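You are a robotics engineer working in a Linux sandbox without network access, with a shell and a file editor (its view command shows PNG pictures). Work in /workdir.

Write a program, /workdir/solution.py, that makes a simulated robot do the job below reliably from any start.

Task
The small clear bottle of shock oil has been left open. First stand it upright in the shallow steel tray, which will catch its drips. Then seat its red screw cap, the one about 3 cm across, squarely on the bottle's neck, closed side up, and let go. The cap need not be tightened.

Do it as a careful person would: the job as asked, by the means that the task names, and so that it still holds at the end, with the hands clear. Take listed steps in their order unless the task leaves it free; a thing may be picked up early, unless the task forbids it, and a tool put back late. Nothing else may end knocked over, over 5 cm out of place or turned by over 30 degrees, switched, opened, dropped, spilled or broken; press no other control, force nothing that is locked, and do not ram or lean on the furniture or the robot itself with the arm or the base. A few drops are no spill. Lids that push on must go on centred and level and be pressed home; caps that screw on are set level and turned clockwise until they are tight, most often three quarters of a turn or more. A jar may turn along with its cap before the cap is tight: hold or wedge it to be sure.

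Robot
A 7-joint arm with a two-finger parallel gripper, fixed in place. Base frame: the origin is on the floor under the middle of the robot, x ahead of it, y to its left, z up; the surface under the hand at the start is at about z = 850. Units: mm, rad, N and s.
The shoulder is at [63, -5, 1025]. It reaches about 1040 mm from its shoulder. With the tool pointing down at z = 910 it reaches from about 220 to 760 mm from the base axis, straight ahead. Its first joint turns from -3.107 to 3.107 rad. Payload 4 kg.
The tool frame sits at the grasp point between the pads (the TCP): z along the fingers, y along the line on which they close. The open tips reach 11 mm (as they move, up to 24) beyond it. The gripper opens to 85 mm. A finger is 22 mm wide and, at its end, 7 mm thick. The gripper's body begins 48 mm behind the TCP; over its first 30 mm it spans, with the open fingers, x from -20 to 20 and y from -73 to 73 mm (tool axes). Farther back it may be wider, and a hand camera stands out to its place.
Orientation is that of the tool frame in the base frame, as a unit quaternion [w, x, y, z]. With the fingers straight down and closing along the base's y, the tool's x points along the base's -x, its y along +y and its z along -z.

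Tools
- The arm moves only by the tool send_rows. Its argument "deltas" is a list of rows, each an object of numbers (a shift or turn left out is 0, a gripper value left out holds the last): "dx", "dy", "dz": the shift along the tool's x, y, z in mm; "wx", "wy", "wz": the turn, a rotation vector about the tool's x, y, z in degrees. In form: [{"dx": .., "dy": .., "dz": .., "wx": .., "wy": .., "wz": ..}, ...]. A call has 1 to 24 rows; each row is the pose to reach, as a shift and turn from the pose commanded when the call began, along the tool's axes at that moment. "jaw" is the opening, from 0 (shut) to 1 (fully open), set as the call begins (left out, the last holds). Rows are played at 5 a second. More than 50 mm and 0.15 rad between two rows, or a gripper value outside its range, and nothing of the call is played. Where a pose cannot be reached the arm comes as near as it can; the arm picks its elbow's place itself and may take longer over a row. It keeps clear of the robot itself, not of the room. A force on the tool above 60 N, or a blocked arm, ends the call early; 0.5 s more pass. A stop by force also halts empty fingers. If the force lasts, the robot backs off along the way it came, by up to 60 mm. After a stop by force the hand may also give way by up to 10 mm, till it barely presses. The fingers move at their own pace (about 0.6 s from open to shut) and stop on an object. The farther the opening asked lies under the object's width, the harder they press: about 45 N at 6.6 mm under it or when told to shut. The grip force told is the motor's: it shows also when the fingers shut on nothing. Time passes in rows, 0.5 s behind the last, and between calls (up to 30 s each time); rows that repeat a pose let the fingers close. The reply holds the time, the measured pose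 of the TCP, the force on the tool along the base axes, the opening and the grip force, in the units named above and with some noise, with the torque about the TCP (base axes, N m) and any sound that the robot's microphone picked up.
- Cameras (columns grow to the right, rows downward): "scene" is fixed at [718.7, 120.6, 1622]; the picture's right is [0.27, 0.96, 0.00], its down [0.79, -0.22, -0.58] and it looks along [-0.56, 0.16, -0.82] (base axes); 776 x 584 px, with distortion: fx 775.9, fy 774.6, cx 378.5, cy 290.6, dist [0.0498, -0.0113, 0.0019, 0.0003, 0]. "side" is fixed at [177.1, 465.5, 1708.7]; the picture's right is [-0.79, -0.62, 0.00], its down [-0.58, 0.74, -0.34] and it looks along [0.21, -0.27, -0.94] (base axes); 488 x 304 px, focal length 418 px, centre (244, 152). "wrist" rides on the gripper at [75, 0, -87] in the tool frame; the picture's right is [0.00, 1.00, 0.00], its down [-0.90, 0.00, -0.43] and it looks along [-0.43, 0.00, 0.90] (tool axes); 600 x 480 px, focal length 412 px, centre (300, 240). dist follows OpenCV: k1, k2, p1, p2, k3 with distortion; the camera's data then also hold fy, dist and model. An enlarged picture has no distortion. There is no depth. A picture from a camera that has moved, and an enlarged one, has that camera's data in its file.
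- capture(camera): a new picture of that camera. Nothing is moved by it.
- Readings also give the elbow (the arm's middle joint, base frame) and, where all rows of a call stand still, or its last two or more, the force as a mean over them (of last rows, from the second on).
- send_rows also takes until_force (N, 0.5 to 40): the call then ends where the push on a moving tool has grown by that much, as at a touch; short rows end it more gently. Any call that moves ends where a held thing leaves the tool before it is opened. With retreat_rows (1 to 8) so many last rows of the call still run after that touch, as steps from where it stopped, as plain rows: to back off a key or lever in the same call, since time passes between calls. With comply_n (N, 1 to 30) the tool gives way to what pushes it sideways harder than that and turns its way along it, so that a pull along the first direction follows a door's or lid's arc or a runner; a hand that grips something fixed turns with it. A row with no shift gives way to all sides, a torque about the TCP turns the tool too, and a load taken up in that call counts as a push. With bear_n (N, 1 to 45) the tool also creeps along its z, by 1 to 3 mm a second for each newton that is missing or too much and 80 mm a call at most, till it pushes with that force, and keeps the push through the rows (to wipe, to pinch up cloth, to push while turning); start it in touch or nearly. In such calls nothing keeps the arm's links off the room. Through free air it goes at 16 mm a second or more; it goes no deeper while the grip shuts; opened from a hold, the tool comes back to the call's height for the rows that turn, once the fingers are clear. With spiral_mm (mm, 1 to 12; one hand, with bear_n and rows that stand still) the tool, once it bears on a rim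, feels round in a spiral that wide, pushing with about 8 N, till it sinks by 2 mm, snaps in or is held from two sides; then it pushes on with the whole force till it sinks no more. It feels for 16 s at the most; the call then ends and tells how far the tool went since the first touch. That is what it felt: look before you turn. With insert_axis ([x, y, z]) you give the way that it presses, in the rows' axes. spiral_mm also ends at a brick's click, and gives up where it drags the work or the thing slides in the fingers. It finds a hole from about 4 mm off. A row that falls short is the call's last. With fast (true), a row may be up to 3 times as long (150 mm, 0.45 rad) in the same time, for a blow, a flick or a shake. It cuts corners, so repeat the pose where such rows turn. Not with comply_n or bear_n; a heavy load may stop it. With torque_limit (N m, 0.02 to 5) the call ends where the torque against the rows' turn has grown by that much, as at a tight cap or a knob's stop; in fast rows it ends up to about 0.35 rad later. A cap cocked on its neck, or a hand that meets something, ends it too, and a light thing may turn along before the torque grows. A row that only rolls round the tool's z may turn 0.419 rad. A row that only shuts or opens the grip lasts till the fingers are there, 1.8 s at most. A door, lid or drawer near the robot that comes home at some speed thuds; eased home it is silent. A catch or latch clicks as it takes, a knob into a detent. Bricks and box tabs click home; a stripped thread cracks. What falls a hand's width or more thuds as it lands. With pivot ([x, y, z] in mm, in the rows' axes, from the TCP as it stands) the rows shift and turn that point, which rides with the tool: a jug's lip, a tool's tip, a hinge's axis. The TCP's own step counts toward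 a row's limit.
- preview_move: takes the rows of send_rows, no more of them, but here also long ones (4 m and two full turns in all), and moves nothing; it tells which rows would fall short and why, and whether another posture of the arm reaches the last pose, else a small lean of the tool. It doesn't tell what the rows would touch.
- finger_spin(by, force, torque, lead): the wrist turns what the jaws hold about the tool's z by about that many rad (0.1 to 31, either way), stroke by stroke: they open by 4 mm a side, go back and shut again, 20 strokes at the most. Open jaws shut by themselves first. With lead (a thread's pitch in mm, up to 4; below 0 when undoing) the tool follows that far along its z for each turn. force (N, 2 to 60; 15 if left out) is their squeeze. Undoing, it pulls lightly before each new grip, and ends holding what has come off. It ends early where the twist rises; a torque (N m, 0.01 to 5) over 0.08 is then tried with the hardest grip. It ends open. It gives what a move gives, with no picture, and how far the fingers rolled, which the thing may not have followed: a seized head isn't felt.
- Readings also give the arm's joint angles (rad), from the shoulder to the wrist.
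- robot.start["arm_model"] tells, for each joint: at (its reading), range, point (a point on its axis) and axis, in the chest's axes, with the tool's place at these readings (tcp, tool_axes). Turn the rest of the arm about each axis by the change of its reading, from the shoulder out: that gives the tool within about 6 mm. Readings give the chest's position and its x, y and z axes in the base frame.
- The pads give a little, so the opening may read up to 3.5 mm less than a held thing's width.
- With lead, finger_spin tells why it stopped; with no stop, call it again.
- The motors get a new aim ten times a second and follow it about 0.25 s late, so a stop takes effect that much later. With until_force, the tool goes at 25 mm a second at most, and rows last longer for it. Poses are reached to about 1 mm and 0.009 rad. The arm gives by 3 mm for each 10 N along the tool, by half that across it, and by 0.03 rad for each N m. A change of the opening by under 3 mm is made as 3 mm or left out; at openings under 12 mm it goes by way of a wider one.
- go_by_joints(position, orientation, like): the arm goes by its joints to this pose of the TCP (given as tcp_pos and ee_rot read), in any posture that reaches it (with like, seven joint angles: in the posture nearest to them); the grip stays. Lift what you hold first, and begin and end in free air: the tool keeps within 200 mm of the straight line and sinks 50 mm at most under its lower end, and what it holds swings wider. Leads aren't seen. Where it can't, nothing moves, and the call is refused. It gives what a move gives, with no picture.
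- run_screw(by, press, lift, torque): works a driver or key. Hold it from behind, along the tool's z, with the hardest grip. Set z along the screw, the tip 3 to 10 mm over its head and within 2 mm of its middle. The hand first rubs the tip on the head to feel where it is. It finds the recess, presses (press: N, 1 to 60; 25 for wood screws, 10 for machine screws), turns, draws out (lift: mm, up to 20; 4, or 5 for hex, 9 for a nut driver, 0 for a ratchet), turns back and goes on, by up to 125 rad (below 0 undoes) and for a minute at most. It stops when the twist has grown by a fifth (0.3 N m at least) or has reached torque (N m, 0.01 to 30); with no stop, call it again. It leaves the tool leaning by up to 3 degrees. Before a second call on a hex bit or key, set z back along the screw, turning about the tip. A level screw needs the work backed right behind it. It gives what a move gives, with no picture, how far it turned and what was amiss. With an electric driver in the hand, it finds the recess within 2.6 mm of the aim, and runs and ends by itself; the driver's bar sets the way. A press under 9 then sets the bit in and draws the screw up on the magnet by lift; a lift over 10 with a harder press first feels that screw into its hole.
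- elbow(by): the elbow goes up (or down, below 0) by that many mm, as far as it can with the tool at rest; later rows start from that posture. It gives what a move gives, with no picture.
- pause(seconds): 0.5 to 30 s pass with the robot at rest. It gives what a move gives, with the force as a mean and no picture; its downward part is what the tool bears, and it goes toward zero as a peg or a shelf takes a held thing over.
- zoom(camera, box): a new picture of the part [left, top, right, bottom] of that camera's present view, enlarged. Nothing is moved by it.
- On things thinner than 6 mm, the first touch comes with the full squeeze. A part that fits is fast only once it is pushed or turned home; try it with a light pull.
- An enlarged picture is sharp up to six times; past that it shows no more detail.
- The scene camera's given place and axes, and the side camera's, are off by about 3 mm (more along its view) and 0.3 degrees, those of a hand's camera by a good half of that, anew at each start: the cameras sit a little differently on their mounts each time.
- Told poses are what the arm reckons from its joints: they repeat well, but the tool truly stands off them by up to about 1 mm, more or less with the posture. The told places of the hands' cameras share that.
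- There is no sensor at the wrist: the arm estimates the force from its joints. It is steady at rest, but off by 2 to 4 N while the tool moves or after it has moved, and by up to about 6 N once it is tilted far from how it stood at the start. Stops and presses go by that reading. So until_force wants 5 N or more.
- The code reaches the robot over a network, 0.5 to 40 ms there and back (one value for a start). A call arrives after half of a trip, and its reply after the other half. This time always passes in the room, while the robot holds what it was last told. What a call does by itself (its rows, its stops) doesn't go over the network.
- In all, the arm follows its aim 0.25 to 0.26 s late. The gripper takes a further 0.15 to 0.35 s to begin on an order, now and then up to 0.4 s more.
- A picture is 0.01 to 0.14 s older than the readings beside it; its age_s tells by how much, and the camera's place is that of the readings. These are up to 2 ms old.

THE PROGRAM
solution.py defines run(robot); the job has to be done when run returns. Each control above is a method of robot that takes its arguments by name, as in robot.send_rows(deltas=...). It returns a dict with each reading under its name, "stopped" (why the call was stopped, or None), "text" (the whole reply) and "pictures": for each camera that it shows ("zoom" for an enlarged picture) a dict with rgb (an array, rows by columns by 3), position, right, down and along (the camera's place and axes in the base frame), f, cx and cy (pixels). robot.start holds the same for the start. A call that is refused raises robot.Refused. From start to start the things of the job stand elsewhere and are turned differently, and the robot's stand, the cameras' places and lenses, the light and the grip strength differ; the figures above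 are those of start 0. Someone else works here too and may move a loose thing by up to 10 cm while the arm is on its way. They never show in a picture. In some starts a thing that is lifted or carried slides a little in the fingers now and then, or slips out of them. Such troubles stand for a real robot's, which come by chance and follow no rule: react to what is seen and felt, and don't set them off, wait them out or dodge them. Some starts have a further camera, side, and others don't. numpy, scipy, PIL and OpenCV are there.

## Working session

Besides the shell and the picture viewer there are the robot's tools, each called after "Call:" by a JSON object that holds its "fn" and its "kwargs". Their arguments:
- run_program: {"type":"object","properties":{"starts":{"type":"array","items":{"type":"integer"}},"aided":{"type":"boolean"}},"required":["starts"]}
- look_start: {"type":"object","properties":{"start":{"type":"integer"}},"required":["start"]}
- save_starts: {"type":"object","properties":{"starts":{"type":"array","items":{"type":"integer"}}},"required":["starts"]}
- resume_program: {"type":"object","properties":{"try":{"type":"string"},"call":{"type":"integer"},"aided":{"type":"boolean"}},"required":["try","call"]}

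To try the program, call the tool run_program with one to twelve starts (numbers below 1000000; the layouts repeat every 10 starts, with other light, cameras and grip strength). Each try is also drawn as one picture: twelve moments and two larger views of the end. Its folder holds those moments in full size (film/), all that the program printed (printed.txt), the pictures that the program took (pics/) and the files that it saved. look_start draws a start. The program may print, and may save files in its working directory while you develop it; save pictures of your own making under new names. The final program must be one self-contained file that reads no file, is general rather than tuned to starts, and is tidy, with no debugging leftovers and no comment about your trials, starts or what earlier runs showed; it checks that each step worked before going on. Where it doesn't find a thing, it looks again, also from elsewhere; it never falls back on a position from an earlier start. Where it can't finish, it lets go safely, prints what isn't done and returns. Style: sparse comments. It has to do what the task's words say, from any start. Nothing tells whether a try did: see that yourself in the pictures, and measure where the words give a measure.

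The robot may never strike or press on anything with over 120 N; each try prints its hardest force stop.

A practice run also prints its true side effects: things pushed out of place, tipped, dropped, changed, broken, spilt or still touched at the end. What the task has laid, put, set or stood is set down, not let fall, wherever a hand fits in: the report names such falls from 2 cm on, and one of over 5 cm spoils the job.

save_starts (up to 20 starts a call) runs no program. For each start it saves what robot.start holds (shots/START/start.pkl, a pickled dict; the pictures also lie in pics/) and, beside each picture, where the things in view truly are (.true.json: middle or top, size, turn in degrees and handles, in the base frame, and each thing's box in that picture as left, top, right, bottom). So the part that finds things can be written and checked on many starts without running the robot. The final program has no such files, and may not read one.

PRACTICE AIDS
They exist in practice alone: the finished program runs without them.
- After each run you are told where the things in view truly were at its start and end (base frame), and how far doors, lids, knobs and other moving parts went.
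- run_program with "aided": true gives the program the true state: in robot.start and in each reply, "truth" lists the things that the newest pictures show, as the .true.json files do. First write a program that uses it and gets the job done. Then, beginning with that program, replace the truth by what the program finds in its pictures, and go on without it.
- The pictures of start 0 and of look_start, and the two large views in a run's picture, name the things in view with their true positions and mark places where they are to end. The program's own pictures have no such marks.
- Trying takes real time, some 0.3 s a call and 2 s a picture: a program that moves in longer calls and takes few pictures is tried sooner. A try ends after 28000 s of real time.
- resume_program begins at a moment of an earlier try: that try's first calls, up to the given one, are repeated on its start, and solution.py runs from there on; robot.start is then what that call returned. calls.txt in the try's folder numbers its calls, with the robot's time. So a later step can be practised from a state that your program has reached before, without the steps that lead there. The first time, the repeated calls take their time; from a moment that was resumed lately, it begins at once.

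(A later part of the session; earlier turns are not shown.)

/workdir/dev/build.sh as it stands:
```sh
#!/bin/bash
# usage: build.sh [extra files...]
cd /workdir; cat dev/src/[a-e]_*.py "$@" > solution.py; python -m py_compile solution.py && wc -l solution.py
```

```bash
cd /workdir; cat dev/src/e_job.py
```

```text
# ---------------------------------------------------------------- the job

def seated(cap, collar):
    rise = cap.centre[2] - collar.centre[2]
    return caught(cap, collar) and abs(rise - CAP_SEATED) < 3 and cap.axis[2] > np.cos(np.radians(6))


def caught(cap, collar):
    """Whether the cap is down over the neck, where it holds on to the bottle and must not be lifted."""
    return cap.centre[2] - collar.centre[2] < CAP_ON_RIM - 2 and apart(cap.centre, collar.centre) < 2.5


def tilt_towards(cap, yaw):
    return np.degrees(np.arcsin(np.clip(cap.axis @ heading(yaw), -1, 1)))


def on_its_side(cap):
    return abs(cap.axis[2]) < 0.7


def cap_pinch(cap, lean):
    """Where to pinch a cap so that the finger tips stay clear of what it rests on."""
    rest = CAP_RADIUS * np.hypot(*cap.axis[:2]) + CAP_HALF_HEIGHT * abs(cap.axis[2])
    tips = 4 * np.cos(np.radians(lean)) + 11 * abs(np.sin(np.radians(lean)))
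    return cap.centre + max(-2.0, 1.6 + tips - rest) * UP


class Job:
    def __init__(self, robot):
        self.robot = robot
        self.arm = Arm(robot)
        self.eyes = Eyes(robot, self.arm)
        self.held_width = None
        self.home = None          # where the held thing can be put back; None while it rests on something
        self.first_grips = {}
        self.cap_in_hand = None
        self.bottle_done = False

    def do(self):
        for _ in range(20):
            try:
                self.arm.rise_to(self.eyes.bench + TRAVEL + 50)
                self.arm.unwind()
                self.stand_bottle()
                self.cap_bottle()
                return
            except (Setback, self.robot.Refused) as setback:
                print("Looking again:", setback)
                self.let_go()
        raise GiveUp("too many setbacks")

    # The bottle

    def stand_bottle(self):
        arm, eyes = self.arm, self.eyes
        self.bottle_done = False
        tray = eyes.find("tray")
        eyes.find("bottle")
        if not self.bottle_in_tray():
            if not self.first_grips:
                eyes.level_by_collar()
            height, width = (CAP_SEATED, 2 * CAP_RADIUS) if eyes.capped else (NECK_PINCH, NECK_WIDTH)
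            grip = self.best_pose(self.poses_at(eyes.last["bottle"].centre + height * UP, self.leans_for(tray)))
            grip[:3] = self.approach("bottle", grip).centre + (height + 0.16 * (grip[4] - LEANS[0])) * UP
            self.grasp("bottle", grip, width)
            self.bring_over_tray(height)
            self.set_down(grip[2] + TRAY_FLOOR)
            self.release()
            if not (eyes.see("bottle", arm.pose) and eyes.see("tray", arm.pose) and self.bottle_in_tray()):
                raise Setback("the bottle does not stand in the tray")
        self.bottle_done = True

    def bring_over_tray(self, above_collar):
        arm, eyes = self.arm, self.eyes
        goal = self.best_pose(self.poses_at(at_height(eyes.last["tray"].centre, arm.pose[2]), [arm.pose[4]]))
        self.carry(goal, [arm.pose[2] + OVER_RIM])
        for _ in range(4):
            eyes.last["bottle"] = Sighting(arm.point - above_collar * UP, UP, 0.0)
            tray = eyes.see("tray", arm.pose)
            if tray is None:
                break
            if apart(tray.centre, arm.pose) < 10:
                return
            arm.move(np.array([*tray.centre[:2], *arm.pose[2:]]), step=20)
        raise Setback("the tray is not under the bottle")

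    def bottle_in_tray(self):
        return beyond_tray(self.eyes.last["bottle"].centre, self.eyes.last["tray"]) < -BOTTLE_RADIUS - 3

    # The cap

    def cap_bottle(self):
        eyes = self.eyes
        if eyes.capped:
            self.retake_cap()
        else:
            self.fetch_cap()
            self.bring_over_bottle()
        if self.held_width:
            cap = self.seat_cap()
            self.release()
            if not seated(*eyes.see_cap_over_collar(cap)):
                raise Setback("the cap does not sit squarely on the neck")
        eyes.find("tray")
        if not self.bottle_in_tray():
            raise Setback("the bottle is no longer in the tray")

    def fetch_cap(self):
        """Take the cap closed side up, turning it over first if it lies otherwise."""
        cap = self.eyes.find("cap")
        for _ in range(8):
            if on_its_side(cap):
                # Only a hand that leans ahead shows clearly which end is the open one.
                cap = self.approach("cap", self.best_pose(self.poses_along(cap, LEANS, LEANS)))
            grip = self.best_pose(self.cap_grips(cap))
            planned, cap = cap, self.approach("cap", grip)
            agreement = planned.axis @ cap.axis
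            if abs(agreement) < 0.9:
                continue
            if on_its_side(cap):
                cap = cap._replace(axis=np.sign(agreement) * cap.axis)
            self.grasp_cap(cap, grip)
            if cap.axis[2] > 0.7:
                return
            self.turn_cap_over()
            cap = self.eyes.find("cap")
        raise GiveUp("the cap does not come to lie closed side up")

    def retake_cap(self):
        """Look at a cap that is on the bottle already, and take hold of it unless it is seated."""
        eyes, cap = self.eyes, self.eyes.last["cap"]

        def skew(pose):
            return abs(tilt_towards(cap, pose[3] + 90)) + abs(tilt_towards(cap, pose[3]) + pose[4] - LEANS[1]) / 3

        grip = self.best_pose(self.cap_grips(cap), skew)
        self.approach("bottle", grip)
        cap, collar = eyes.see_cap_over_collar(eyes.last["cap"])
        if not seated(cap, collar):
            self.grasp_cap(cap, grip)
            if not caught(cap, collar):
                self.home = self.first_grips["cap"]
                self.arm.shift(18 * UP, step=4)

    def cap_grips(self, cap):
        """Grips for a cap as it lies; on its side or its back it is to get a quarter turn from them."""
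        if on_its_side(cap):
            return self.poses_along(cap, LEANS, np.negative(LEANS))
        return self.poses_at(cap.centre, self.leans_for(self.eyes.last["bottle"]) if cap.axis[2] > 0 else LEANS[-1:])

    def grasp_cap(self, cap, grip):
        grip[:3] = cap_pinch(cap, grip[4])
        if on_its_side(cap):
            grip[3] += (yaw_of(cap.axis) - grip[3] + 90) % 180 - 90
        self.grasp("cap", grip, 2 * CAP_RADIUS)
        self.note_cap_in_hand(cap)

    def turn_cap_over(self):
        """Set the held cap down on a free place, its closed side turned upward as far as the hand leans."""
        arm, eyes, tray = self.arm, self.eyes, self.eyes.last["tray"]
        lean = LEAN_AHEAD if self.expected_cap().axis @ heading(arm.pose[3]) > 0.7 else LEAN_BACK
        places = [at_height(grip[:2], eyes.bench + CAP_RADIUS) for grip in self.first_grips.values()]
        places = [place for place in places if beyond_tray(place, tray) > 30] or places
        outward = [pose for place in places for pose in self.poses_at(place, [lean])
                   if np.sign(lean) * np.cos(np.radians(pose[3] - arm.bearing(pose))) > 0.45]
        goal = self.best_pose(outward, lambda p: apart(p, arm.shoulder) / 15 - min(beyond_tray(p, tray), 120) / 8)
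        self.carry(goal, eyes.bench + np.array([36, 55, 90, 150]))
        self.set_down(goal[2])
        eyes.last["cap"] = self.expected_cap()
        arm.jaw(arm.width + 5)
        self.release()

    def bring_over_bottle(self):
        arm, eyes = self.arm, self.eyes
        grip, collar = arm.pose, eyes.last["bottle"].centre
        above = self.best_pose(self.poses_at(collar + (CAP_ON_RIM + 15) * UP, [grip[4]]))
        way = at_height(collar - grip[:3], 0)
        if np.linalg.norm(way) > 115:
            self.carry(shifted(above, -115 * unit(way)), grip[2] + np.array([17, 32, 70, 130]))
        self.lift_to(above[2], step=25)
        arm.move(above, step=20)
        self.check_hold()
        if not eyes.see("bottle", collar) or apart(eyes.last["bottle"].centre, collar) > 8:
            raise Setback("the bottle is not under the cap")

    def seat_cap(self):
        """Lower the cap onto the neck; where it stops on the rim, lift it and aim anew."""
        arm = self.arm
        for along, across in [(0, 0)] * 3 + [(0.5, 0), (-0.5, 0), (0, 0.4), (0, -0.4), (1, 0), (-1, 0), (0, 0)]:
            cap, collar = self.line_up(along * heading(arm.pose[3]) + across * heading(arm.pose[3] + 90))
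            above, home, self.home = arm.pose, self.home, None
            arm.shift((collar.centre[2] + CAP_SEATED - 6 - cap.centre[2]) * UP, step=1.5, touch=5.0)
            cap, collar = self.see_held_cap()
            if caught(cap, collar):
                return cap
            self.home = home
            arm.move(above, step=3)
        raise Setback("the cap does not go onto the neck")

    def line_up(self, nudge):
        """Bring the held cap, level, to just above the middle of the rim."""
        arm = self.arm
        for tolerance in (0.4, 0.45, 0.5, 0.55, 0.6, 0.7, 0.8, 1.0, 1.3):
            cap, collar = self.see_held_cap()
            miss = collar.centre + (CAP_ON_RIM + 2) * UP + nudge - cap.centre
            off, tilt = np.linalg.norm(miss[:2]), tilt_towards(cap, arm.pose[3])
            level = abs(tilt) < 2.5
            if caught(cap, collar) or (level and off < tolerance and abs(miss[2]) < 1.5):
                return cap, collar
            goal = shifted(arm.pose, miss if off > 1.2 else miss * [0.6, 0.6, 1.0])
            if off > 3 or not level:
                goal[2] = max(goal[2] + 3, arm.pose[2])
            if not level:
                goal[4] += tilt
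                if not -5 < goal[4] < LEANS[-1] + 4:
                    raise Setback("the cap sits askew in the fingers")
            arm.move(goal, step=8)
        raise Setback("the cap does not come to stay over the neck")

    def note_cap_in_hand(self, cap):
        tcp, frame = self.arm.measured()
        between_pads = np.array([1.0, 0.0, 1.0])
        self.cap_in_hand = frame.T @ (cap.centre - tcp) * between_pads, unit(frame.T @ cap.axis * between_pads)

    def expected_cap(self):
        tcp, frame = self.arm.measured()
        return Sighting(tcp + frame @ self.cap_in_hand[0], frame @ self.cap_in_hand[1], 0.0)

    def see_held_cap(self):
        self.check_hold()
        cap, collar = self.eyes.see_cap_over_collar(self.expected_cap())
        self.note_cap_in_hand(cap)
        return cap, collar

    # Choosing poses

    def leans_for(self, goal):
        """The leans with which the hand also reaches well over a bottle that stands at a goal."""
        pose = self.arm.easy_pose(at_height(goal.centre, self.eyes.bench + COLLAR_HEIGHT + 90))
        return [lean for lean in LEANS if lean >= (LEANS[-1] if pose is None else pose[4])]

    def poses_at(self, point, leans):
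        return [np.array([*point, self.arm.bearing(point) + turn, lean]) for turn in TURNS for lean in leans]

    def poses_along(self, cap, leans_at_closed_end, leans_at_open_end):
        bearing = self.arm.bearing(cap.centre)
        turns = (yaw_of(cap.axis) - bearing + np.array([180, 0])) % 360 - 360
        return [np.array([*cap.centre, bearing + turn, lean])
                for turn, leans in zip(turns, (leans_at_closed_end, leans_at_open_end))
                for lean in leans if -345 < turn < -15]

    def best_pose(self, poses, cost=lambda pose: 0):
        """Of several poses, one in reach that keeps clear of other things and needs little turning."""
        arm = self.arm
        poses = [pose for pose in poses if arm.reaches(shifted(pose, HOVER * UP))]
        if not poses:
            raise OutOfReach("a place is out of reach")
        turn = arm.pose[3] - arm.bearing(arm.pose)
        effort = [abs(p[3] - arm.bearing(p) - turn) / 30 + abs(abs(p[4]) - LEANS[0]) / 5 + cost(p) for p in poses]
        clutter = self.eyes.clutter(poses, OPENING, arm.pose if self.held_width else poses[0])
        return poses[np.argmin(clutter + effort)]

    # Taking, carrying and setting down

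    def approach(self, name, grip):
        """Bring the open hand to just above a grip and look at the thing once more."""
        arm = self.arm
        arm.rise_to(self.eyes.bench + TRAVEL)
        arm.jaw(OPENING)
        arm.move(arm.drawn_in(at_height(grip, arm.pose[2])))
        if not arm.move(shifted(grip, HOVER * UP), touch=10.0):
            raise Setback(f"something is in the way above the {name}")
        found = self.eyes.see(name, grip)
        if found is None or apart(found.centre, grip) > 12:
            raise Setback(f"the {name} is not where it was seen")
        return found

    def grasp(self, name, grip, width):
        arm = self.arm
        arm.move(at_height(grip, arm.pose[2]))
        self.held_width, self.home = width, None
        if not arm.move(grip, step=5, touch=8.0):
            raise Setback("the fingers met something")
        arm.jaw(width - SQUEEZE)
        self.check_hold()
        self.first_grips.setdefault(name, grip)

    def holds(self):
        return self.held_width is not None and abs(self.arm.width - self.held_width) < 2.2

    def check_hold(self):
        if not self.holds():
            raise Setback("the fingers do not hold what they should")

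    def lift_to(self, z, step):
        if self.home is None:
            self.home = self.arm.pose
        self.arm.rise_to(z, step=step)

    def carry(self, goal, heights):
        """Lift, and go to above a goal at the lowest height that is clear."""
        arm = self.arm
        paths = [arm.path(at_height(arm.pose, z), at_height(goal, z), 15) for z in heights]
        clutter = [self.eyes.clutter(path, arm.width, arm.pose).max() for path in paths]
        z = heights[np.argmin(clutter + 4 * np.arange(len(paths)))]
        self.lift_to(z, step=12)
        arm.move(arm.drawn_in(at_height(goal, z)), step=20)
        self.check_hold()

    def set_down(self, z):
        """Lower the held thing until it stands, which it should do with the hand at about `z`."""
        arm = self.arm
        free = arm.move(at_height(arm.pose, z + 12), step=5, touch=5.0)
        if free and arm.move(at_height(arm.pose, z - 10), step=2, touch=5.0):
            raise Setback("the held thing met nothing to stand on")

    def release(self):
        self.arm.jaw(OPENING)
        self.held_width = self.home = None
        self.arm.rise_to(self.arm.pose[2] + HOVER, step=10)

    def let_go(self):
        """Put what is held back where it was taken, unless it rests already, and raise the hand."""
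        arm, home = self.arm, self.home
        if self.holds() and home is not None:
            with suppress(Setback, self.robot.Refused):
                arm.rise_to(max(arm.pose[2] + 10, home[2] + OVER_RIM), step=10)
                arm.move(arm.drawn_in(at_height(home, arm.pose[2])), step=20)
                arm.move(shifted(home, 30 * UP), step=15)
                self.set_down(home[2])
                self.home = None
        with suppress(Setback, self.robot.Refused):
            if self.holds() and self.home is not None:
                arm.move(at_height(arm.pose, self.eyes.bench), step=3, touch=5.0)
        with suppress(Setback, self.robot.Refused):
            if self.held_width:
                self.release()
            arm.rise_to(self.eyes.bench + TRAVEL)


def run(robot):
    job = Job(robot)
    try:
        job.do()
        print("Done: the bottle stands in the tray and its cap sits on the neck.")
    except GiveUp as reason:
        job.let_go()
        left = "seating the cap" if job.bottle_done else "standing the bottle in the tray and seating the cap"
        print(f"Not done: {left} ({reason}).")
```

```bash
cd /workdir; cat dev/src/b_vision.py
```

```text
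# ---------------------------------------------------------------- pictures

class View:
    """A picture with its camera; `blind` marks the pixels that are to be left out."""

    def __init__(self, picture):
        self.rgb = picture["rgb"].astype(np.float32)
        self.size = np.array(self.rgb.shape[1::-1])
        self.origin = np.array(picture["position"], float)
        self.axes = np.array([picture[k] for k in ("right", "down", "along")], float)
        self.focal = np.array([picture["f"], picture.get("fy", picture["f"])])
        self.centre = np.array([picture["cx"], picture["cy"]]) - 0.5
        self.dist = picture.get("dist")
        self.blind = np.zeros(self.rgb.shape[:2], np.uint8)

    def project(self, points):
        local = (np.asarray(points) - self.origin) @ self.axes.T
        depth = np.maximum(local[..., 2], 1e-3)
        x, y = (np.clip(local[..., i] / depth, -20, 20) for i in (0, 1))
        if self.dist is not None:
            k1, k2, p1, p2, k3 = self.dist[:5]
            rr = np.minimum(x * x + y * y, 1.0)
            gain = 1 + rr * (k1 + rr * (k2 + rr * k3))
            x, y = (x * gain + 2 * p1 * x * y + p2 * (rr + 2 * x * x),
                    y * gain + 2 * p2 * x * y + p1 * (rr + 2 * y * y))
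        return np.stack([x, y], -1) * self.focal + self.centre

    def scale(self, point):
        """Pixels per mm at a point."""
        return self.focal[0] / max((point - self.origin) @ self.axes[2], 1.0)

    def back_off(self, distance):
        self.origin = self.origin - distance * self.axes[2]
        return self

    def hide(self, *bodies):
        for points in bodies:
            hull = cv2.convexHull(np.round(self.project(points)).astype(np.int32))
            cv2.fillConvexPoly(self.blind, hull, 1)
        return self

    def sample(self, image, pixels, outside=0):
        return cv2.remap(image, np.asarray(pixels, np.float32), None, cv2.INTER_LINEAR, borderValue=outside)

    def sees(self, pixels):
        return self.sample(self.blind, pixels, outside=1) == 0

    def from_above(self, middle, half, step):
        """The picture laid onto the level plane through `middle`: places, colours, validity."""
        ticks = np.arange(-half, half + step / 2, step)
        x, y = np.meshgrid(ticks, ticks)
        places = np.stack([x, y, 0 * x], -1) + middle
        pixels = self.project(places)
        shrink = step * self.scale(middle)
        rgb = blur(self.rgb, 0.4 * shrink) if 1.5 < shrink < 30 else self.rgb
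        return places, self.sample(rgb, pixels), self.sees(pixels)


def blur(image, sigma):
    return cv2.GaussianBlur(image, (0, 0), sigma)


def redness(rgb):
    return rgb[..., 0] - 1.3 * rgb[..., 1]


def emptiness(view):
    """Per pixel: positive where the bench, the mat or the floor shows, negative on things."""
    red, green, blue = np.moveaxis(np.log(blur(view.rgb, 1.5) + 12), -1, 0)
    smooth = blur(abs(green - blur(green, 3.0)), 3.0) < 0.035
    coloured = (red - green > 0.25) | (blue - red > 0.4)
    vote = np.select([view.blind > 0, smooth & coloured, smooth & (green > np.log(75))], [0, 10, 1], -1)
    return vote.astype(np.float32)


def peaks(places, score, least, spacing, count=4):
    found, score = [], score.copy()
    while len(found) < count and score.max() > least:
        at = np.unravel_index(score.argmax(), score.shape)
        found.append((at, Sighting(places[at], UP, float(score[at]))))
        score[apart(places, places[at]) < spacing] = least
    return found


def around(image, radius, count):
    """The image as read at `count` points on a circle round each pixel."""
    shifts = [np.column_stack([np.eye(2), radius * heading(360 * i / count)[:2]]) for i in range(count)]
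    return np.array([cv2.warpAffine(image, s, image.shape[::-1], borderMode=cv2.BORDER_REPLICATE) for s in shifts])


def spot_caps(view, middle, half, step=2.0):
    """Cap-sized patches that are redder than all that surrounds them, best first."""
    places, rgb, valid = view.from_above(middle, half, step)
    red = blur(redness(rgb), 1.5 / step)
    inner = np.concatenate([around(red, 8.5 / step, 8), red[None]])
    inner = (inner.mean(0) + inner.min(0)) / 2
    outer = np.sort(around(red, 23 / step, 16), axis=0)[-3]
    score = (inner - np.maximum(outer, 0)) / (np.maximum(inner, 0) + 40)
    return [sighting for _, sighting in peaks(places, score * valid, 0.1, 25)]


def spot_collars(view, middle, half, step=1.25):
    """Thin red rings of the collar's size, best first."""
    places, rgb, valid = view.from_above(middle, half, step)
    red = blur(redness(rgb), 0.6 / step)
    ring = around(red, 12.6 / step, 16)
    beside = np.maximum(around(red, 17 / step, 16), around(red, 8 / step, 16))
    contrast = np.clip((ring - np.maximum(beside, 0)) / (np.maximum(ring, 0) + 40), -0.3, 0.4)
    return [sighting for _, sighting in peaks(places, contrast.mean(0) * valid, 0.06, 25)]


def spot_trays(view, middle, half, step=2.5):
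    """Grey oblongs of the tray's size on a coloured ground, best first; `axis` is the long side."""
    places, rgb, valid = view.from_above(middle, half, step)
    red, green, blue = np.moveaxis(np.log(rgb + 8), -1, 0)
    colour = np.maximum(abs(red + blue - 2 * green), (blue - red) / 2.5)
    grey = np.clip((0.2 - colour) / 0.06, -1, 1) * valid
    ticks = np.arange(-int(105 / step), int(105 / step) + 1) * step
    grid = np.stack(np.meshgrid(ticks, ticks), -1)

    def mean_over(area):
        total, seen = (cv2.filter2D(image.astype(np.float32), -1, area / area.sum(), borderType=cv2.BORDER_CONSTANT)
                       for image in (grey, valid))
        return total / np.maximum(seen, 0.7)

    # The outer wall that faces the camera may look grey or mirror the bench, so it counts for neither.
    wall = (view.origin - middle) * TRAY_RIM / (view.origin - middle)[2]
    axes, scores = [heading(yaw) for yaw in range(0, 180, 5)], []
    for axis in axes:
        rim, foot = (beyond_tray(grid, Sighting(centre, axis, 0)) for centre in (0 * wall, wall))
        inside = np.clip(0.5 - rim / step, 0, 1) * np.where(rim > -10, 1.0, 0.3)
        border = np.clip(0.5 + (5 - abs(np.minimum(rim, foot) - 6)) / step, 0, 1)
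        scores.append((mean_over(inside) - mean_over(border)) / 2)
    best = np.argmax(scores, axis=0)
    return [sighting._replace(axis=axes[best[at]]) for at, sighting in peaks(places, np.max(scores, axis=0), 0.4, 80)]


def beyond_tray(points, tray):
    """How far points lie outside the tray's outline; negative inside."""
    sides = np.column_stack([tray.axis[:2], np.cross(UP, tray.axis)[:2]])
    return (abs((points[..., :2] - tray.centre[:2]) @ sides) - TRAY_HALF).max(-1)


def solid(outline, centre, axis=UP, count=120):
    """Points on the circles of a turned shape."""
    first = unit(np.cross(axis, [0.6, 0.7, 0.39]))
    angles = np.arange(count)[:, None] * 2 * np.pi / count
    circle = np.cos(angles) * first + np.sin(angles) * np.cross(axis, first)
    return np.concatenate([centre + radius * circle + height * axis for radius, height in outline])


def silhouette(view, points, count=120):
    """Evenly spaced pixels on the silhouette of a convex body, and the outward normals there."""
    hull = cv2.convexHull(view.project(points).astype(np.float32))[:, 0].astype(float)
    sides = np.roll(hull, -1, 0) - hull
    lengths = np.linalg.norm(sides, axis=1) + 1e-9
    ends = np.cumsum(lengths)
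    marks = (np.arange(count) + 0.5) / count * ends[-1]
    side = np.searchsorted(ends, marks)
    tangent = sides[side] / lengths[side, None]
    base = hull[side] + tangent * (marks - ends[side] + lengths[side])[:, None]
    normal = tangent[:, ::-1] * [1, -1]
    return base, normal * np.sign(((base - hull.mean(0)) * normal).sum(1))[:, None]


def edge_image(view):
    """Redness, followed by the three colours, all with the grain evened out."""
    root = blur(16 * np.sqrt(view.rgb + 4), 1.0)
    return np.dstack([root[..., 0] - 1.14 * root[..., 1], root])


def slide_onto_edges(view, image, points, loose, reach=8.0):
    """The shift across the line of sight that best lays a body's silhouette on the edges of something red."""
    base, normal = silhouette(view, points)
    scale = view.scale(points.mean(0))
    ticks = np.arange(-reach, reach + 0.1, 0.5)
    shifts = np.stack(np.meshgrid(ticks, ticks), -1).reshape(-1, 1, 2)
    inside, outside, far = (base + scale * (shifts + side * normal) for side in (-0.8, 0.8, 2.4))
    step, beyond = (view.sample(image, a) - view.sample(image, b) for a, b in ((inside, outside), (outside, far)))
    drop = np.clip(step[..., 0], -25, 25)
    if loose:
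        change, further = (np.minimum(np.linalg.norm(d[..., 1:], axis=-1), 30) for d in (step, beyond))
        drop = drop / 2 + change - further
    best = (drop * view.sees(inside) * view.sees(outside)).sum(1).argmax()
    return shifts[best, 0] @ view.axes[:2]


def find_edges(view, image, points, reach, loose):
    """Edges within `reach` pixels of a body's silhouette.

    An edge is where the red ends, or else where the colour changes.
    On plain ground (`loose`) it is the outermost change of colour.
    """
    base, normal = silhouette(view, points)
    offsets = np.arange(-reach - 2, reach + 2.01, 0.5)
    lines = base[:, None] + normal[:, None] * offsets[:, None]
    profile = view.sample(image, lines)
    step = profile[:, :-6] - profile[:, 6:]
    drop = 0.9 * np.linalg.norm(step[..., 1:], axis=-1)
    if loose:
        crest = drop[:, 1:-1] >= np.maximum(drop[:, :-2], drop[:, 2:])
        crest &= drop[:, 1:-1] > np.maximum(10, 0.3 * drop.max(1))[:, None]
        best = drop.shape[1] - 2 - crest[:, ::-1].argmax(1)
        drop *= crest.any(1)[:, None]
    else:
        drop = np.where(step[:, 1:-1, :1].max(1) > 10, step[..., 0], drop)
        best = drop[:, 1:-1].argmax(1) + 1
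    before, at, after = (drop[np.arange(len(best)), best + i] for i in (-1, 0, 1))
    shift = np.clip(0.25 * (before - after) / np.minimum(before - 2 * at + after, -1e-6), -0.5, 0.5)
    edge = base + normal * (offsets[best + 3] + shift)[:, None]
    seen = view.sees(lines).all(1)
    return edge[seen], normal[seen], at[seen] > 10


def fit_outline(view, outline, guess, axis=UP, hinges=(), loose=False):
    """Lay a red shape's silhouette onto the edges, letting it turn about the given hinges.

    The score is the share of the silhouette that agrees.
    """
    image, scale, hinges = edge_image(view), view.scale(guess), np.reshape(hinges, (-1, 3))

    def placed(x):
        return guess + x[:3], Rotation.from_rotvec(x[3:] @ hinges, degrees=True).apply(axis)

    def misfit(x):
        pixels = view.project(solid(outline, *placed(x)))
        return ((normal @ pixels.T).max(1) - (normal * edge).sum(1)) / scale

    best = np.append(slide_onto_edges(view, image, solid(outline, guess, axis), loose), np.zeros(len(hinges)))
    for reach in (2.0, 1.2, 0.7, 0.6):
        edge, normal, strong = find_edges(view, image, solid(outline, *placed(best)), max(reach * scale, 2.0), loose)
        if strong.sum() < 20:
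            return Sighting(guess, axis, 0.0)
        best = least_squares(lambda x: np.append(misfit(x)[strong], 0.005 * x[2:]), best, loss="cauchy",
                             f_scale=reach / 6, x_scale=10.0, max_nfev=15).x
    agreeing = strong & (abs(misfit(best)) < max(0.3, 0.8 / scale))
    return Sighting(*placed(best), agreeing.sum() / max(len(agreeing), 90 if loose else 30))


def cap_surface(view, cap):
    """The end of a cap that faces the camera: its normal, how much it looks open, and how well the ribs agree."""
    sight = unit(view.origin - cap.centre)
    facing = cap.axis * np.copysign(1, cap.axis @ sight)
    shade = np.log(blur(view.rgb, 0.15 * view.scale(cap.centre)).sum(-1) + 30)

    def rings(outline):
        points = solid(outline, cap.centre, facing, 200).reshape(len(outline), -1, 3)
        return points, view.sample(shade, view.project(points))

    def ripple(values):
        return abs(2 * values - np.roll(values, 2, 1) - np.roll(values, -2, 1))

    _, face = rings([(radius, CAP_HALF_HEIGHT) for radius in (8.5, 9.5, 10.8, 12.0)])
    points, wall = rings([(CAP_RADIUS, height) for height in (-5, -2, 1, 4)])
    shown = (points[1] - points[1].mean(0)) @ sight > 0
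    hollow = np.median(abs(face[3] - 2 * face[2] + face[1]))
    return facing, hollow, np.log((ripple(wall)[:, shown].mean() + 0.002) / (ripple(face[:2]).mean() + 0.002))


def fit_cap(view, guess):
    """A cap that stands, lies on its side or else is tilted; `axis` points to its closed side."""
    def best_of(starts):
        fits = [fit_outline(view, CAP, *start, loose=True) for start in starts]
        best = np.argmax([fit.score + 0.1 * np.clip(cap_surface(view, fit)[2], -1, 1) for fit in fits])
        facing, hollow, _ = cap_surface(view, fits[best])
        is_open = hollow > (0.05 if abs(facing[2]) < 0.5 else 0.11)
        return fit_outline(view, CAP, fits[best].centre, -facing if is_open else facing, starts[best][2], loose=True)

    raised = guess + (view.origin - guess) * (CAP_RADIUS - CAP_HALF_HEIGHT) / (view.origin - guess)[2]
    cap = best_of([(guess, UP, [])] + [(raised, heading(yaw), [UP]) for yaw in range(0, 180, 36)])
    if cap.score > 0.85:
        return cap
    tilted = best_of([(guess, unit(UP + 0.6 * heading(yaw)), np.eye(3)[:2]) for yaw in range(0, 360, 60)])
    doubt = np.interp(np.hypot(*tilted.axis[:2]), [0, 0.3], [0.05, 0.12])
    return tilted._replace(score=tilted.score - doubt) if tilted.score - doubt > cap.score else cap
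```

```bash
cd /workdir; ls dev; echo; cat dev/exp_flip2.py; echo ------; cat dev/exp_cocked.py; echo ------; cat dev/trace.py; echo -----; cat dev/logger.py
```

```text
a.png
aided.py
build.sh
calls.py
caps.pkl
exp1.py
exp_cocked.py
exp_flip.py
exp_flip2.py
exp_seat.py
fits.pkl
grips.py
handview.py
lib0.py
logger.py
logs.py
m_scene0.png
m_scene1.png
m_side0.png
m_side1.png
m_wrist0.png
m_wrist1.png
mkcaps.py
mont.py
quiet.py
seated.pkl
seated2.pkl
show.py
src
src_all.py
src_v1
src_v2
summ.py
t_bare.py
t_cal.py
t_cal2.py
t_cal3.py
t_cal4.py
t_cal5.py
t_cal6.py
t_cap.py
t_cock.py
t_cock2.py
t_fit.py
t_g.py
t_inv.py
t_k.py
t_m.py
t_seat.py
t_seated.py
t_spot.py
t_tray.py
t_x.py
t_z.py
t_z2.py
trace.py
v.py



def _fetch(self):
    arm, eyes = self.arm, self.eyes
    if not getattr(self, "spoiled", 0):
        self.spoiled = 1
        global LEAN_AHEAD
        for step in range(1 + int(eyes.last["tray"].centre[1]) % 2):
            cap = eyes.find("cap")
            if step == 0:
                poses = self.poses_at(cap.centre, [30.0])
            else:
                b = arm.bearing(cap.centre)
                poses = [np.array([*cap.centre, b + (yaw_of(cap.axis) - b) % 360 - 360, l]) for l in (0., 10., 20., 30.)]
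            grip = self.best_pose(poses, lambda p: -p[4] / 2 if step == 1 else 0)
            cap = self.approach("cap", grip)
            self.grasp_cap(cap, grip)
            LEAN_AHEAD = -52.0 if step == 1 else 38.0
            self.turn_cap_over()
            LEAN_AHEAD = 38.0
        _print("spoiled", step)
    _fetch0(self)


_fetch0 = Job.fetch_cap
Job.fetch_cap = _fetch
------


_seat0 = Job.seat_cap
def _seat(self):
    n = self.n = getattr(self, "n", 0) + 1
    arm = self.arm
    if n == 1:
        mode = 1
        _print("mode", mode)
        if mode == 0:
            _seat0(self)
        else:
            self.line_up(heading(arm.pose[3] + int(arm.pose[0] * 1000) % 360) * 1.8)
            arm.shift(-8 * UP, step=1.5, touch=5.0)
        self.release()
        raise Setback("test")
    _seat0(self)
Job.seat_cap = _seat
------


_NOTES = []
def _note(*a):
    _NOTES.append(" ".join(map(str, a)))
    open("notes.txt", "w").write("\n".join(_NOTES))
np.set_printoptions(suppress=True)
def _fmt(x):
    if isinstance(x, Sighting): return f"{np.round(x.centre, 1)} {np.round(x.axis, 2)} {x.score:.2f}"
    if isinstance(x, tuple): return f"{np.round(x[0].centre - x[1].centre, 2)} {np.round(x[0].axis, 3)} {x[0].score:.2f} {x[1].score:.2f}"
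    return None if x is None else np.round(x)
def _wrap(cls, name):
    f = getattr(cls, name)
    def g(self, *a, **k):
        r = f(self, *a, **k); _note(name, _fmt(r)); return r
    setattr(cls, name, g)
for _c, _n in ((Eyes, "measure"), (Eyes, "see_tray"), (Eyes, "see_cap_over_collar"), (Job, "best_pose")):
    _wrap(_c, _n)
_print = print
def print(*a):
    _note(*a); _print(*a)
-----


class _Logged:
    def __init__(self, robot):
        self._r = robot; self.start = robot.start; self.Refused = robot.Refused; self.log = []; self.tag = ''; self.notes = []
        self._add('start', {}, robot.start)
    def _add(self, name, kw, r):
        r = dict(r)
        if r.get('truth'):
            r['truth'] = [t for t in r['truth'] if t['name'] in ('lid', 'shock oil bottle', 'steel parts tray') and 'centre' in t]
        r['pictures'] = {c: dict(p, rgb=cv2.imencode('.png', p['rgb'], [16, 1])[1]) for c, p in (r.get('pictures') or {}).items()}
        import traceback
        where = [f.name for f in traceback.extract_stack() if 'solution' in f.filename][:-2]
        self.log.append(dict(call=name, kw=kw, r=r, tag=self.tag, where=where))
    def __getattr__(self, name):
        def call(**kw):
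            r = getattr(self._r, name)(**kw); self._add(name, kw, r); return r
        return call


_run = run


def run(robot):
    import pickle
    robot = _Logged(robot)
    try:
        _run(robot)
    finally:
        pickle.dump(robot.log, open('log.pkl', 'wb'))
```

```bash
cd /workdir; dev/build.sh dev/trace.py dev/exp_flip2.py dev/logger.py
```

```text
1118 solution.py
```

Call:
{"fn": "run_program", "kwargs": {"starts": [10,11,13,14,16,17]}}

```text
start 10: the program ran to its end; ended at 290 s after 179 calls; force stops 0; side effects: none; picture: runs/023_start10/film.png
truly, at the start (base frame, mm): shock oil bottle middle [455.0, 391.0, 906.0], turned -8.0 degrees; steel parts tray top [314.0, 399.0, 852.0], turned -45.0 degrees; lid middle [441.0, 159.0, 858.0], turned -45.0 degrees
truly, at the end (base frame, mm): shock oil bottle middle [315.0, 398.0, 908.0], turned 9.0 degrees; steel parts tray top [314.0, 399.0, 852.0], turned -45.0 degrees; lid middle [315.0, 398.0, 963.0], turned -126.0 degrees; steel parts tray middle [314.0, 399.0, 860.0], turned -45.0 degrees; front right wheel middle [644.0, 390.0, 966.0], turned to -0.0 degrees (shut 0.0, open 360.0); steering tie rod middle [670.0, 342.0, 957.0], turned to -0.0 degrees (shut 0.0, open 30.0); cream pack balance plug middle [694.0, 446.0, 988.0], turned 10.0 degrees
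truly, parts that move: steering tie rod turns from 0 (shut) to 30 (open) degrees: -0 at the start, -0 to -0 on the way, -0 at the end; front right wheel turns from 0 (shut) to 360 (open) degrees: -0 at the start, -0 to -0 on the way, -0 at the end; front left wheel turns from 0 (shut) to 360 (open) degrees: -0 at the start, -0 to -0 on the way, -0 at the end; battery strap turns from 0 (shut) to 180 (open) degrees: 180 at the start, 180 to 180 on the way, 180 at the end; radio power switch slides from 0 (shut) to 10 (open) mm: 0 at the start, 0 to 0 on the way, 0 at the end
spoiled 0
Looking again: stopped in row 5: the held thing left the tool; the commanded pose is now the measured one
Done: the bottle stands in the tray and its cap sits on the neck.

start 11: the program ran to its end; ended at 184 s after 121 calls; force stops 0; side effects: none; picture: runs/023_start11/film.png
truly, at the start (base frame, mm): shock oil bottle middle [501.0, 364.0, 906.0], turned -175.0 degrees; steel parts tray top [475.0, 490.0, 852.0], turned -45.0 degrees; lid middle [602.0, 249.0, 858.0], turned -45.0 degrees
truly, at the end (base frame, mm): shock oil bottle middle [476.0, 490.0, 908.0], turned -165.0 degrees; steel parts tray top [475.0, 490.0, 852.0], turned -45.0 degrees; lid middle [476.0, 490.0, 963.0], turned -55.0 degrees; steel parts tray middle [475.0, 490.0, 860.0], turned -45.0 degrees; front right wheel middle [714.0, 390.0, 966.0], turned to -0.0 degrees (shut 0.0, open 360.0); right steering knuckle middle [722.0, 382.0, 963.0], turned to 0.0 degrees (shut 0.0, open 28.0); cream pack balance plug middle [765.0, 446.0, 988.0], turned 10.0 degrees; battery strap middle [773.0, 465.0, 1003.0], turned to 180.0 degrees (shut 0.0, open 180.0); steering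 tie rod middle [741.0, 342.0, 957.0], turned to -0.0 degrees (shut 0.0, open 30.0); steering servo arm middle [747.0, 346.0, 962.0], turned to 0.0 degrees (shut 0.0, open 30.0); radio power switch middle [513.0, 768.0, 892.0], slid to 0.0 (shut 0.0, open 10.0); steering stick middle [572.0, 762.0, 913.0], turned to -0.0 degrees (shut 0.0, open 25.0); light kit lead middle [727.0, 395.0, 859.0], turned -45.0 degrees; radio transmitter middle [540.0, 795.0, 869.0], turned -45.0 degrees; throttle stick middle [507.0, 828.0, 913.0], turned to 0.0 degrees (shut 0.0, open 25.0); crawler chassis middle [809.0, 412.0, 967.0], turned -45.0 degrees
truly, parts that move: front right wheel turns from 0 (shut) to 360 (open) degrees: -0 at the start, -0 to -0 on the way, -0 at the end; right steering knuckle turns from 0 (shut) to 28 (open) degrees: 0 at the start, 0 to 0 on the way, 0 at the end; battery strap turns from 0 (shut) to 180 (open) degrees: 180 at the start, 180 to 180 on the way, 180 at the end; steering tie rod turns from 0 (shut) to 30 (open) degrees: -0 at the start, -0 to -0 on the way, -0 at the end; steering servo arm turns from 0 (shut) to 30 (open) degrees: 0 at the start, 0 to 0 on the way, 0 at the end; radio power switch slides from 0 (shut) to 10 (open) mm: 0 at the start, 0 to 0 on the way, 0 at the end; steering stick turns from 0 (shut) to 25 (open) degrees: -0 at the start, -0 to -0 on the way, -0 at the end; throttle stick turns from 0 (shut) to 25 (open) degrees: 0 at the start, 0 to 0 on the way, 0 at the end
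spoiled 0
Done: the bottle stands in the tray and its cap sits on the neck.

start 13: the program ran to its end; ended at 273 s after 161 calls; force stops 0; side effects: none; picture: runs/023_start13/film.png
truly, at the start (base frame, mm): shock oil bottle middle [633.0, 120.0, 906.0], turned -132.0 degrees; steel parts tray top [527.0, 470.0, 852.0], turned -45.0 degrees; lid middle [654.0, 230.0, 858.0], turned -45.0 degrees
truly, at the end (base frame, mm): shock oil bottle middle [530.0, 469.0, 908.0], turned -99.0 degrees; steel parts tray top [527.0, 470.0, 852.0], turned -45.0 degrees; lid middle [530.0, 469.0, 963.0], turned -61.0 degrees; steel parts tray middle [527.0, 470.0, 860.0], turned -45.0 degrees; front right wheel middle [750.0, 354.0, 966.0], turned to -0.0 degrees (shut 0.0, open 360.0); right steering knuckle middle [757.0, 347.0, 963.0], turned to 0.0 degrees (shut 0.0, open 28.0); cream pack plug middle [811.0, 447.0, 1009.0], turned 142.0 degrees; battery strap middle [809.0, 430.0, 1003.0], turned to 180.0 degrees (shut 0.0, open 180.0); radio power switch middle [548.0, 733.0, 892.0], slid to 0.0 (shut 0.0, open 10.0); steering stick middle [608.0, 727.0, 913.0], turned to -0.0 degrees (shut 0.0, open 25.0); steering tie rod middle [776.0, 307.0, 957.0], turned to -0.0 degrees (shut 0.0, open 30.0); pack wire middle [827.0, 424.0, 1002.0]; steering servo arm middle [783.0, 311.0, 962.0], turned to 0.0 degrees (shut 0.0, open 30.0); pack wire middle [830.0, 427.0, 1003.0]; radio transmitter middle [575.0, 759.0, 869.0], turned -45.0 degrees; light kit lead middle [763.0, 360.0, 859.0], turned -45.0 degrees
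truly, parts that move: front right wheel turns from 0 (shut) to 360 (open) degrees: -0 at the start, -0 to -0 on the way, -0 at the end; right steering knuckle turns from 0 (shut) to 28 (open) degrees: 0 at the start, 0 to 0 on the way, 0 at the end; battery strap turns from 0 (shut) to 180 (open) degrees: 180 at the start, 180 to 180 on the way, 180 at the end; radio power switch slides from 0 (shut) to 10 (open) mm: 0 at the start, 0 to 0 on the way, 0 at the end; steering stick turns from 0 (shut) to 25 (open) degrees: -0 at the start, -0 to -0 on the way, -0 at the end; steering tie rod turns from 0 (shut) to 30 (open) degrees: -0 at the start, -0 to -0 on the way, -0 at the end; steering servo arm turns from 0 (shut) to 30 (open) degrees: 0 at the start, 0 to 0 on the way, 0 at the end; front left wheel turns from 0 (shut) to 360 (open) degrees: -0 at the start, -0 to -0 on the way, -0 at the end
spoiled 1
Done: the bottle stands in the tray and its cap sits on the neck.

start 14: the program ran to its end; ended at 204 s after 134 calls; force stops 0; side effects: none; picture: runs/023_start14/film.png
truly, at the start (base frame, mm): shock oil bottle middle [452.0, 246.0, 906.0], turned -107.0 degrees; steel parts tray top [343.0, 357.0, 852.0], turned -45.0 degrees; lid middle [470.0, 117.0, 858.0], turned -45.0 degrees; steel parts tray middle [343.0, 357.0, 860.0], turned -45.0 degrees; front right wheel middle [679.0, 354.0, 966.0], turned to -0.0 degrees (shut 0.0, open 360.0); battery strap middle [738.0, 430.0, 1003.0], turned to 180.0 degrees (shut 0.0, open 180.0); front left wheel middle [751.0, 282.0, 938.0], turned to -0.0 degrees (shut 0.0, open 360.0); light kit lead middle [692.0, 360.0, 859.0], turned -45.0 degrees; crawler chassis middle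 [773.0, 377.0, 967.0], turned -45.0 degrees; battery pack middle [784.0, 387.0, 989.0], turned -45.0 degrees
truly, at the end (base frame, mm): shock oil bottle middle [345.0, 360.0, 908.0], turned -84.0 degrees; steel parts tray top [343.0, 357.0, 852.0], turned -45.0 degrees; lid middle [345.0, 360.0, 963.0], turned -42.0 degrees; steel parts tray middle [343.0, 357.0, 860.0], turned -45.0 degrees; front right wheel middle [679.0, 354.0, 966.0], turned to -0.0 degrees (shut 0.0, open 360.0)
truly, parts that move: front right wheel turns from 0 (shut) to 360 (open) degrees: -0 at the start, -0 to -0 on the way, -0 at the end; battery strap turns from 0 (shut) to 180 (open) degrees: 180 at the start, 180 to 180 on the way, 180 at the end; front left wheel turns from 0 (shut) to 360 (open) degrees: -0 at the start, -0 to -0 on the way, -0 at the end; steering tie rod turns from 0 (shut) to 30 (open) degrees: -0 at the start, -0 to -0 on the way, -0 at the end; rear right wheel turns from 0 (shut) to 360 (open) degrees: -0 at the start, -0 to -0 on the way, -0 at the end; rear left wheel turns from 0 (shut) to 360 (open) degrees: -0 at the start, -0 to -0 on the way, -0 at the end; left steering knuckle turns from 0 (shut) to 28 (open) degrees: 0 at the start, 0 to 0 on the way, 0 at the end
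spoiled 0
Done: the bottle stands in the tray and its cap sits on the neck.

start 16: the program ran to its end; ended at 200 s after 129 calls; force stops 0; side effects: none; picture: runs/023_start16/film.png
truly, at the start (base frame, mm): shock oil bottle middle [503.0, 306.0, 906.0], turned -76.0 degrees; steel parts tray top [493.0, 508.0, 852.0], turned -45.0 degrees; lid middle [621.0, 268.0, 858.0], turned -45.0 degrees
truly, at the end (base frame, mm): shock oil bottle middle [493.0, 508.0, 908.0], turned -61.0 degrees; steel parts tray top [493.0, 508.0, 852.0], turned -45.0 degrees; lid middle [493.0, 508.0, 963.0], turned -63.0 degrees; steel parts tray middle [493.0, 508.0, 860.0], turned -45.0 degrees; front right wheel middle [714.0, 390.0, 966.0], turned to -0.0 degrees (shut 0.0, open 360.0); right steering knuckle middle [722.0, 382.0, 963.0], turned to 0.0 degrees (shut 0.0, open 28.0); cream pack balance plug middle [765.0, 446.0, 988.0], turned 10.0 degrees; cream pack plug middle [776.0, 483.0, 1009.0], turned 142.0 degrees; battery strap middle [773.0, 465.0, 1003.0], turned to 180.0 degrees (shut 0.0, open 180.0); radio power switch middle [513.0, 768.0, 892.0], slid to 0.0 (shut 0.0, open 10.0); balance wire middle [780.0, 437.0, 996.0]; steering stick middle [572.0, 762.0, 913.0], turned to -0.0 degrees (shut 0.0, open 25.0); balance wire middle [782.0, 441.0, 996.0]; steering tie rod middle [741.0, 342.0, 957.0], turned to -0.0 degrees (shut 0.0, open 30.0); pack wire middle [791.0, 460.0, 1002.0]; steering servo arm middle [747.0, 346.0, 962.0], turned to 0.0 degrees (shut 0.0, open 30.0)
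truly, parts that move: front right wheel turns from 0 (shut) to 360 (open) degrees: -0 at the start, -0 to -0 on the way, -0 at the end; right steering knuckle turns from 0 (shut) to 28 (open) degrees: 0 at the start, 0 to 0 on the way, 0 at the end; battery strap turns from 0 (shut) to 180 (open) degrees: 180 at the start, 180 to 180 on the way, 180 at the end; steering tie rod turns from 0 (shut) to 30 (open) degrees: -0 at the start, -0 to -0 on the way, -0 at the end; steering servo arm turns from 0 (shut) to 30 (open) degrees: 0 at the start, 0 to 0 on the way, 0 at the end; radio power switch slides from 0 (shut) to 10 (open) mm: 0 at the start, 0 to 0 on the way, 0 at the end; steering stick turns from 0 (shut) to 25 (open) degrees: -0 at the start, -0 to -0 on the way, -0 at the end; front left wheel turns from 0 (shut) to 360 (open) degrees: -0 at the start, -0 to -0 on the way, -0 at the end
spoiled 0
Done: the bottle stands in the tray and its cap sits on the neck.

start 17: the program ran to its end; ended at 207 s after 146 calls; force stops 0; side effects: none; picture: runs/023_start17/film.png
truly, at the start (base frame, mm): shock oil bottle middle [489.0, 439.0, 906.0], turned 14.0 degrees; steel parts tray top [367.0, 381.0, 852.0], turned -45.0 degrees; lid middle [494.0, 141.0, 858.0], turned -45.0 degrees; steel parts tray middle [367.0, 381.0, 860.0], turned -45.0 degrees; front right wheel middle [714.0, 390.0, 966.0], turned to -0.0 degrees (shut 0.0, open 360.0); right steering knuckle middle [722.0, 382.0, 963.0], turned to 0.0 degrees (shut 0.0, open 28.0); steering tie rod middle [741.0, 342.0, 957.0], turned to -0.0 degrees (shut 0.0, open 30.0); steering servo arm middle [747.0, 346.0, 962.0], turned to 0.0 degrees (shut 0.0, open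 30.0)
truly, at the end (base frame, mm): shock oil bottle middle [368.0, 383.0, 908.0], turned 15.0 degrees; steel parts tray top [367.0, 381.0, 852.0], turned -45.0 degrees; lid middle [368.0, 383.0, 963.0], turned -25.0 degrees; steel parts tray middle [367.0, 381.0, 860.0], turned -45.0 degrees; front right wheel middle [714.0, 390.0, 966.0], turned to -0.0 degrees (shut 0.0, open 360.0); right steering knuckle middle [722.0, 382.0, 963.0], turned to 0.0 degrees (shut 0.0, open 28.0)
truly, parts that move: front right wheel turns from 0 (shut) to 360 (open) degrees: -0 at the start, -0 to -0 on the way, -0 at the end; right steering knuckle turns from 0 (shut) to 28 (open) degrees: 0 at the start, 0 to 0 on the way, 0 at the end; steering tie rod turns from 0 (shut) to 30 (open) degrees: -0 at the start, -0 to -0 on the way, -0 at the end; steering servo arm turns from 0 (shut) to 30 (open) degrees: 0 at the start, 0 to 0 on the way, 0 at the end; front left wheel turns from 0 (shut) to 360 (open) degrees: -0 at the start, -0 to -0 on the way, -0 at the end; radio power switch slides from 0 (shut) to 10 (open) mm: 0 at the start, 0 to 0 on the way, 0 at the end; steering stick turns from 0 (shut) to 25 (open) degrees: -0 at the start, -0 to -0 on the way, -0 at the end; charger mode key slides from 0 (shut) to 1 (open) mm: -0 at the start, -0 to -0 on the way, -0 at the end
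Looking again: stopped in row 4: the held thing left the tool; the commanded pose is now the measured one
spoiled 0
Done: the bottle stands in the tray and its cap sits on the neck.
```

```bash
cd /workdir; dev/build.sh dev/trace.py dev/exp_cocked.py dev/logger.py
```

```text
1110 solution.py
```

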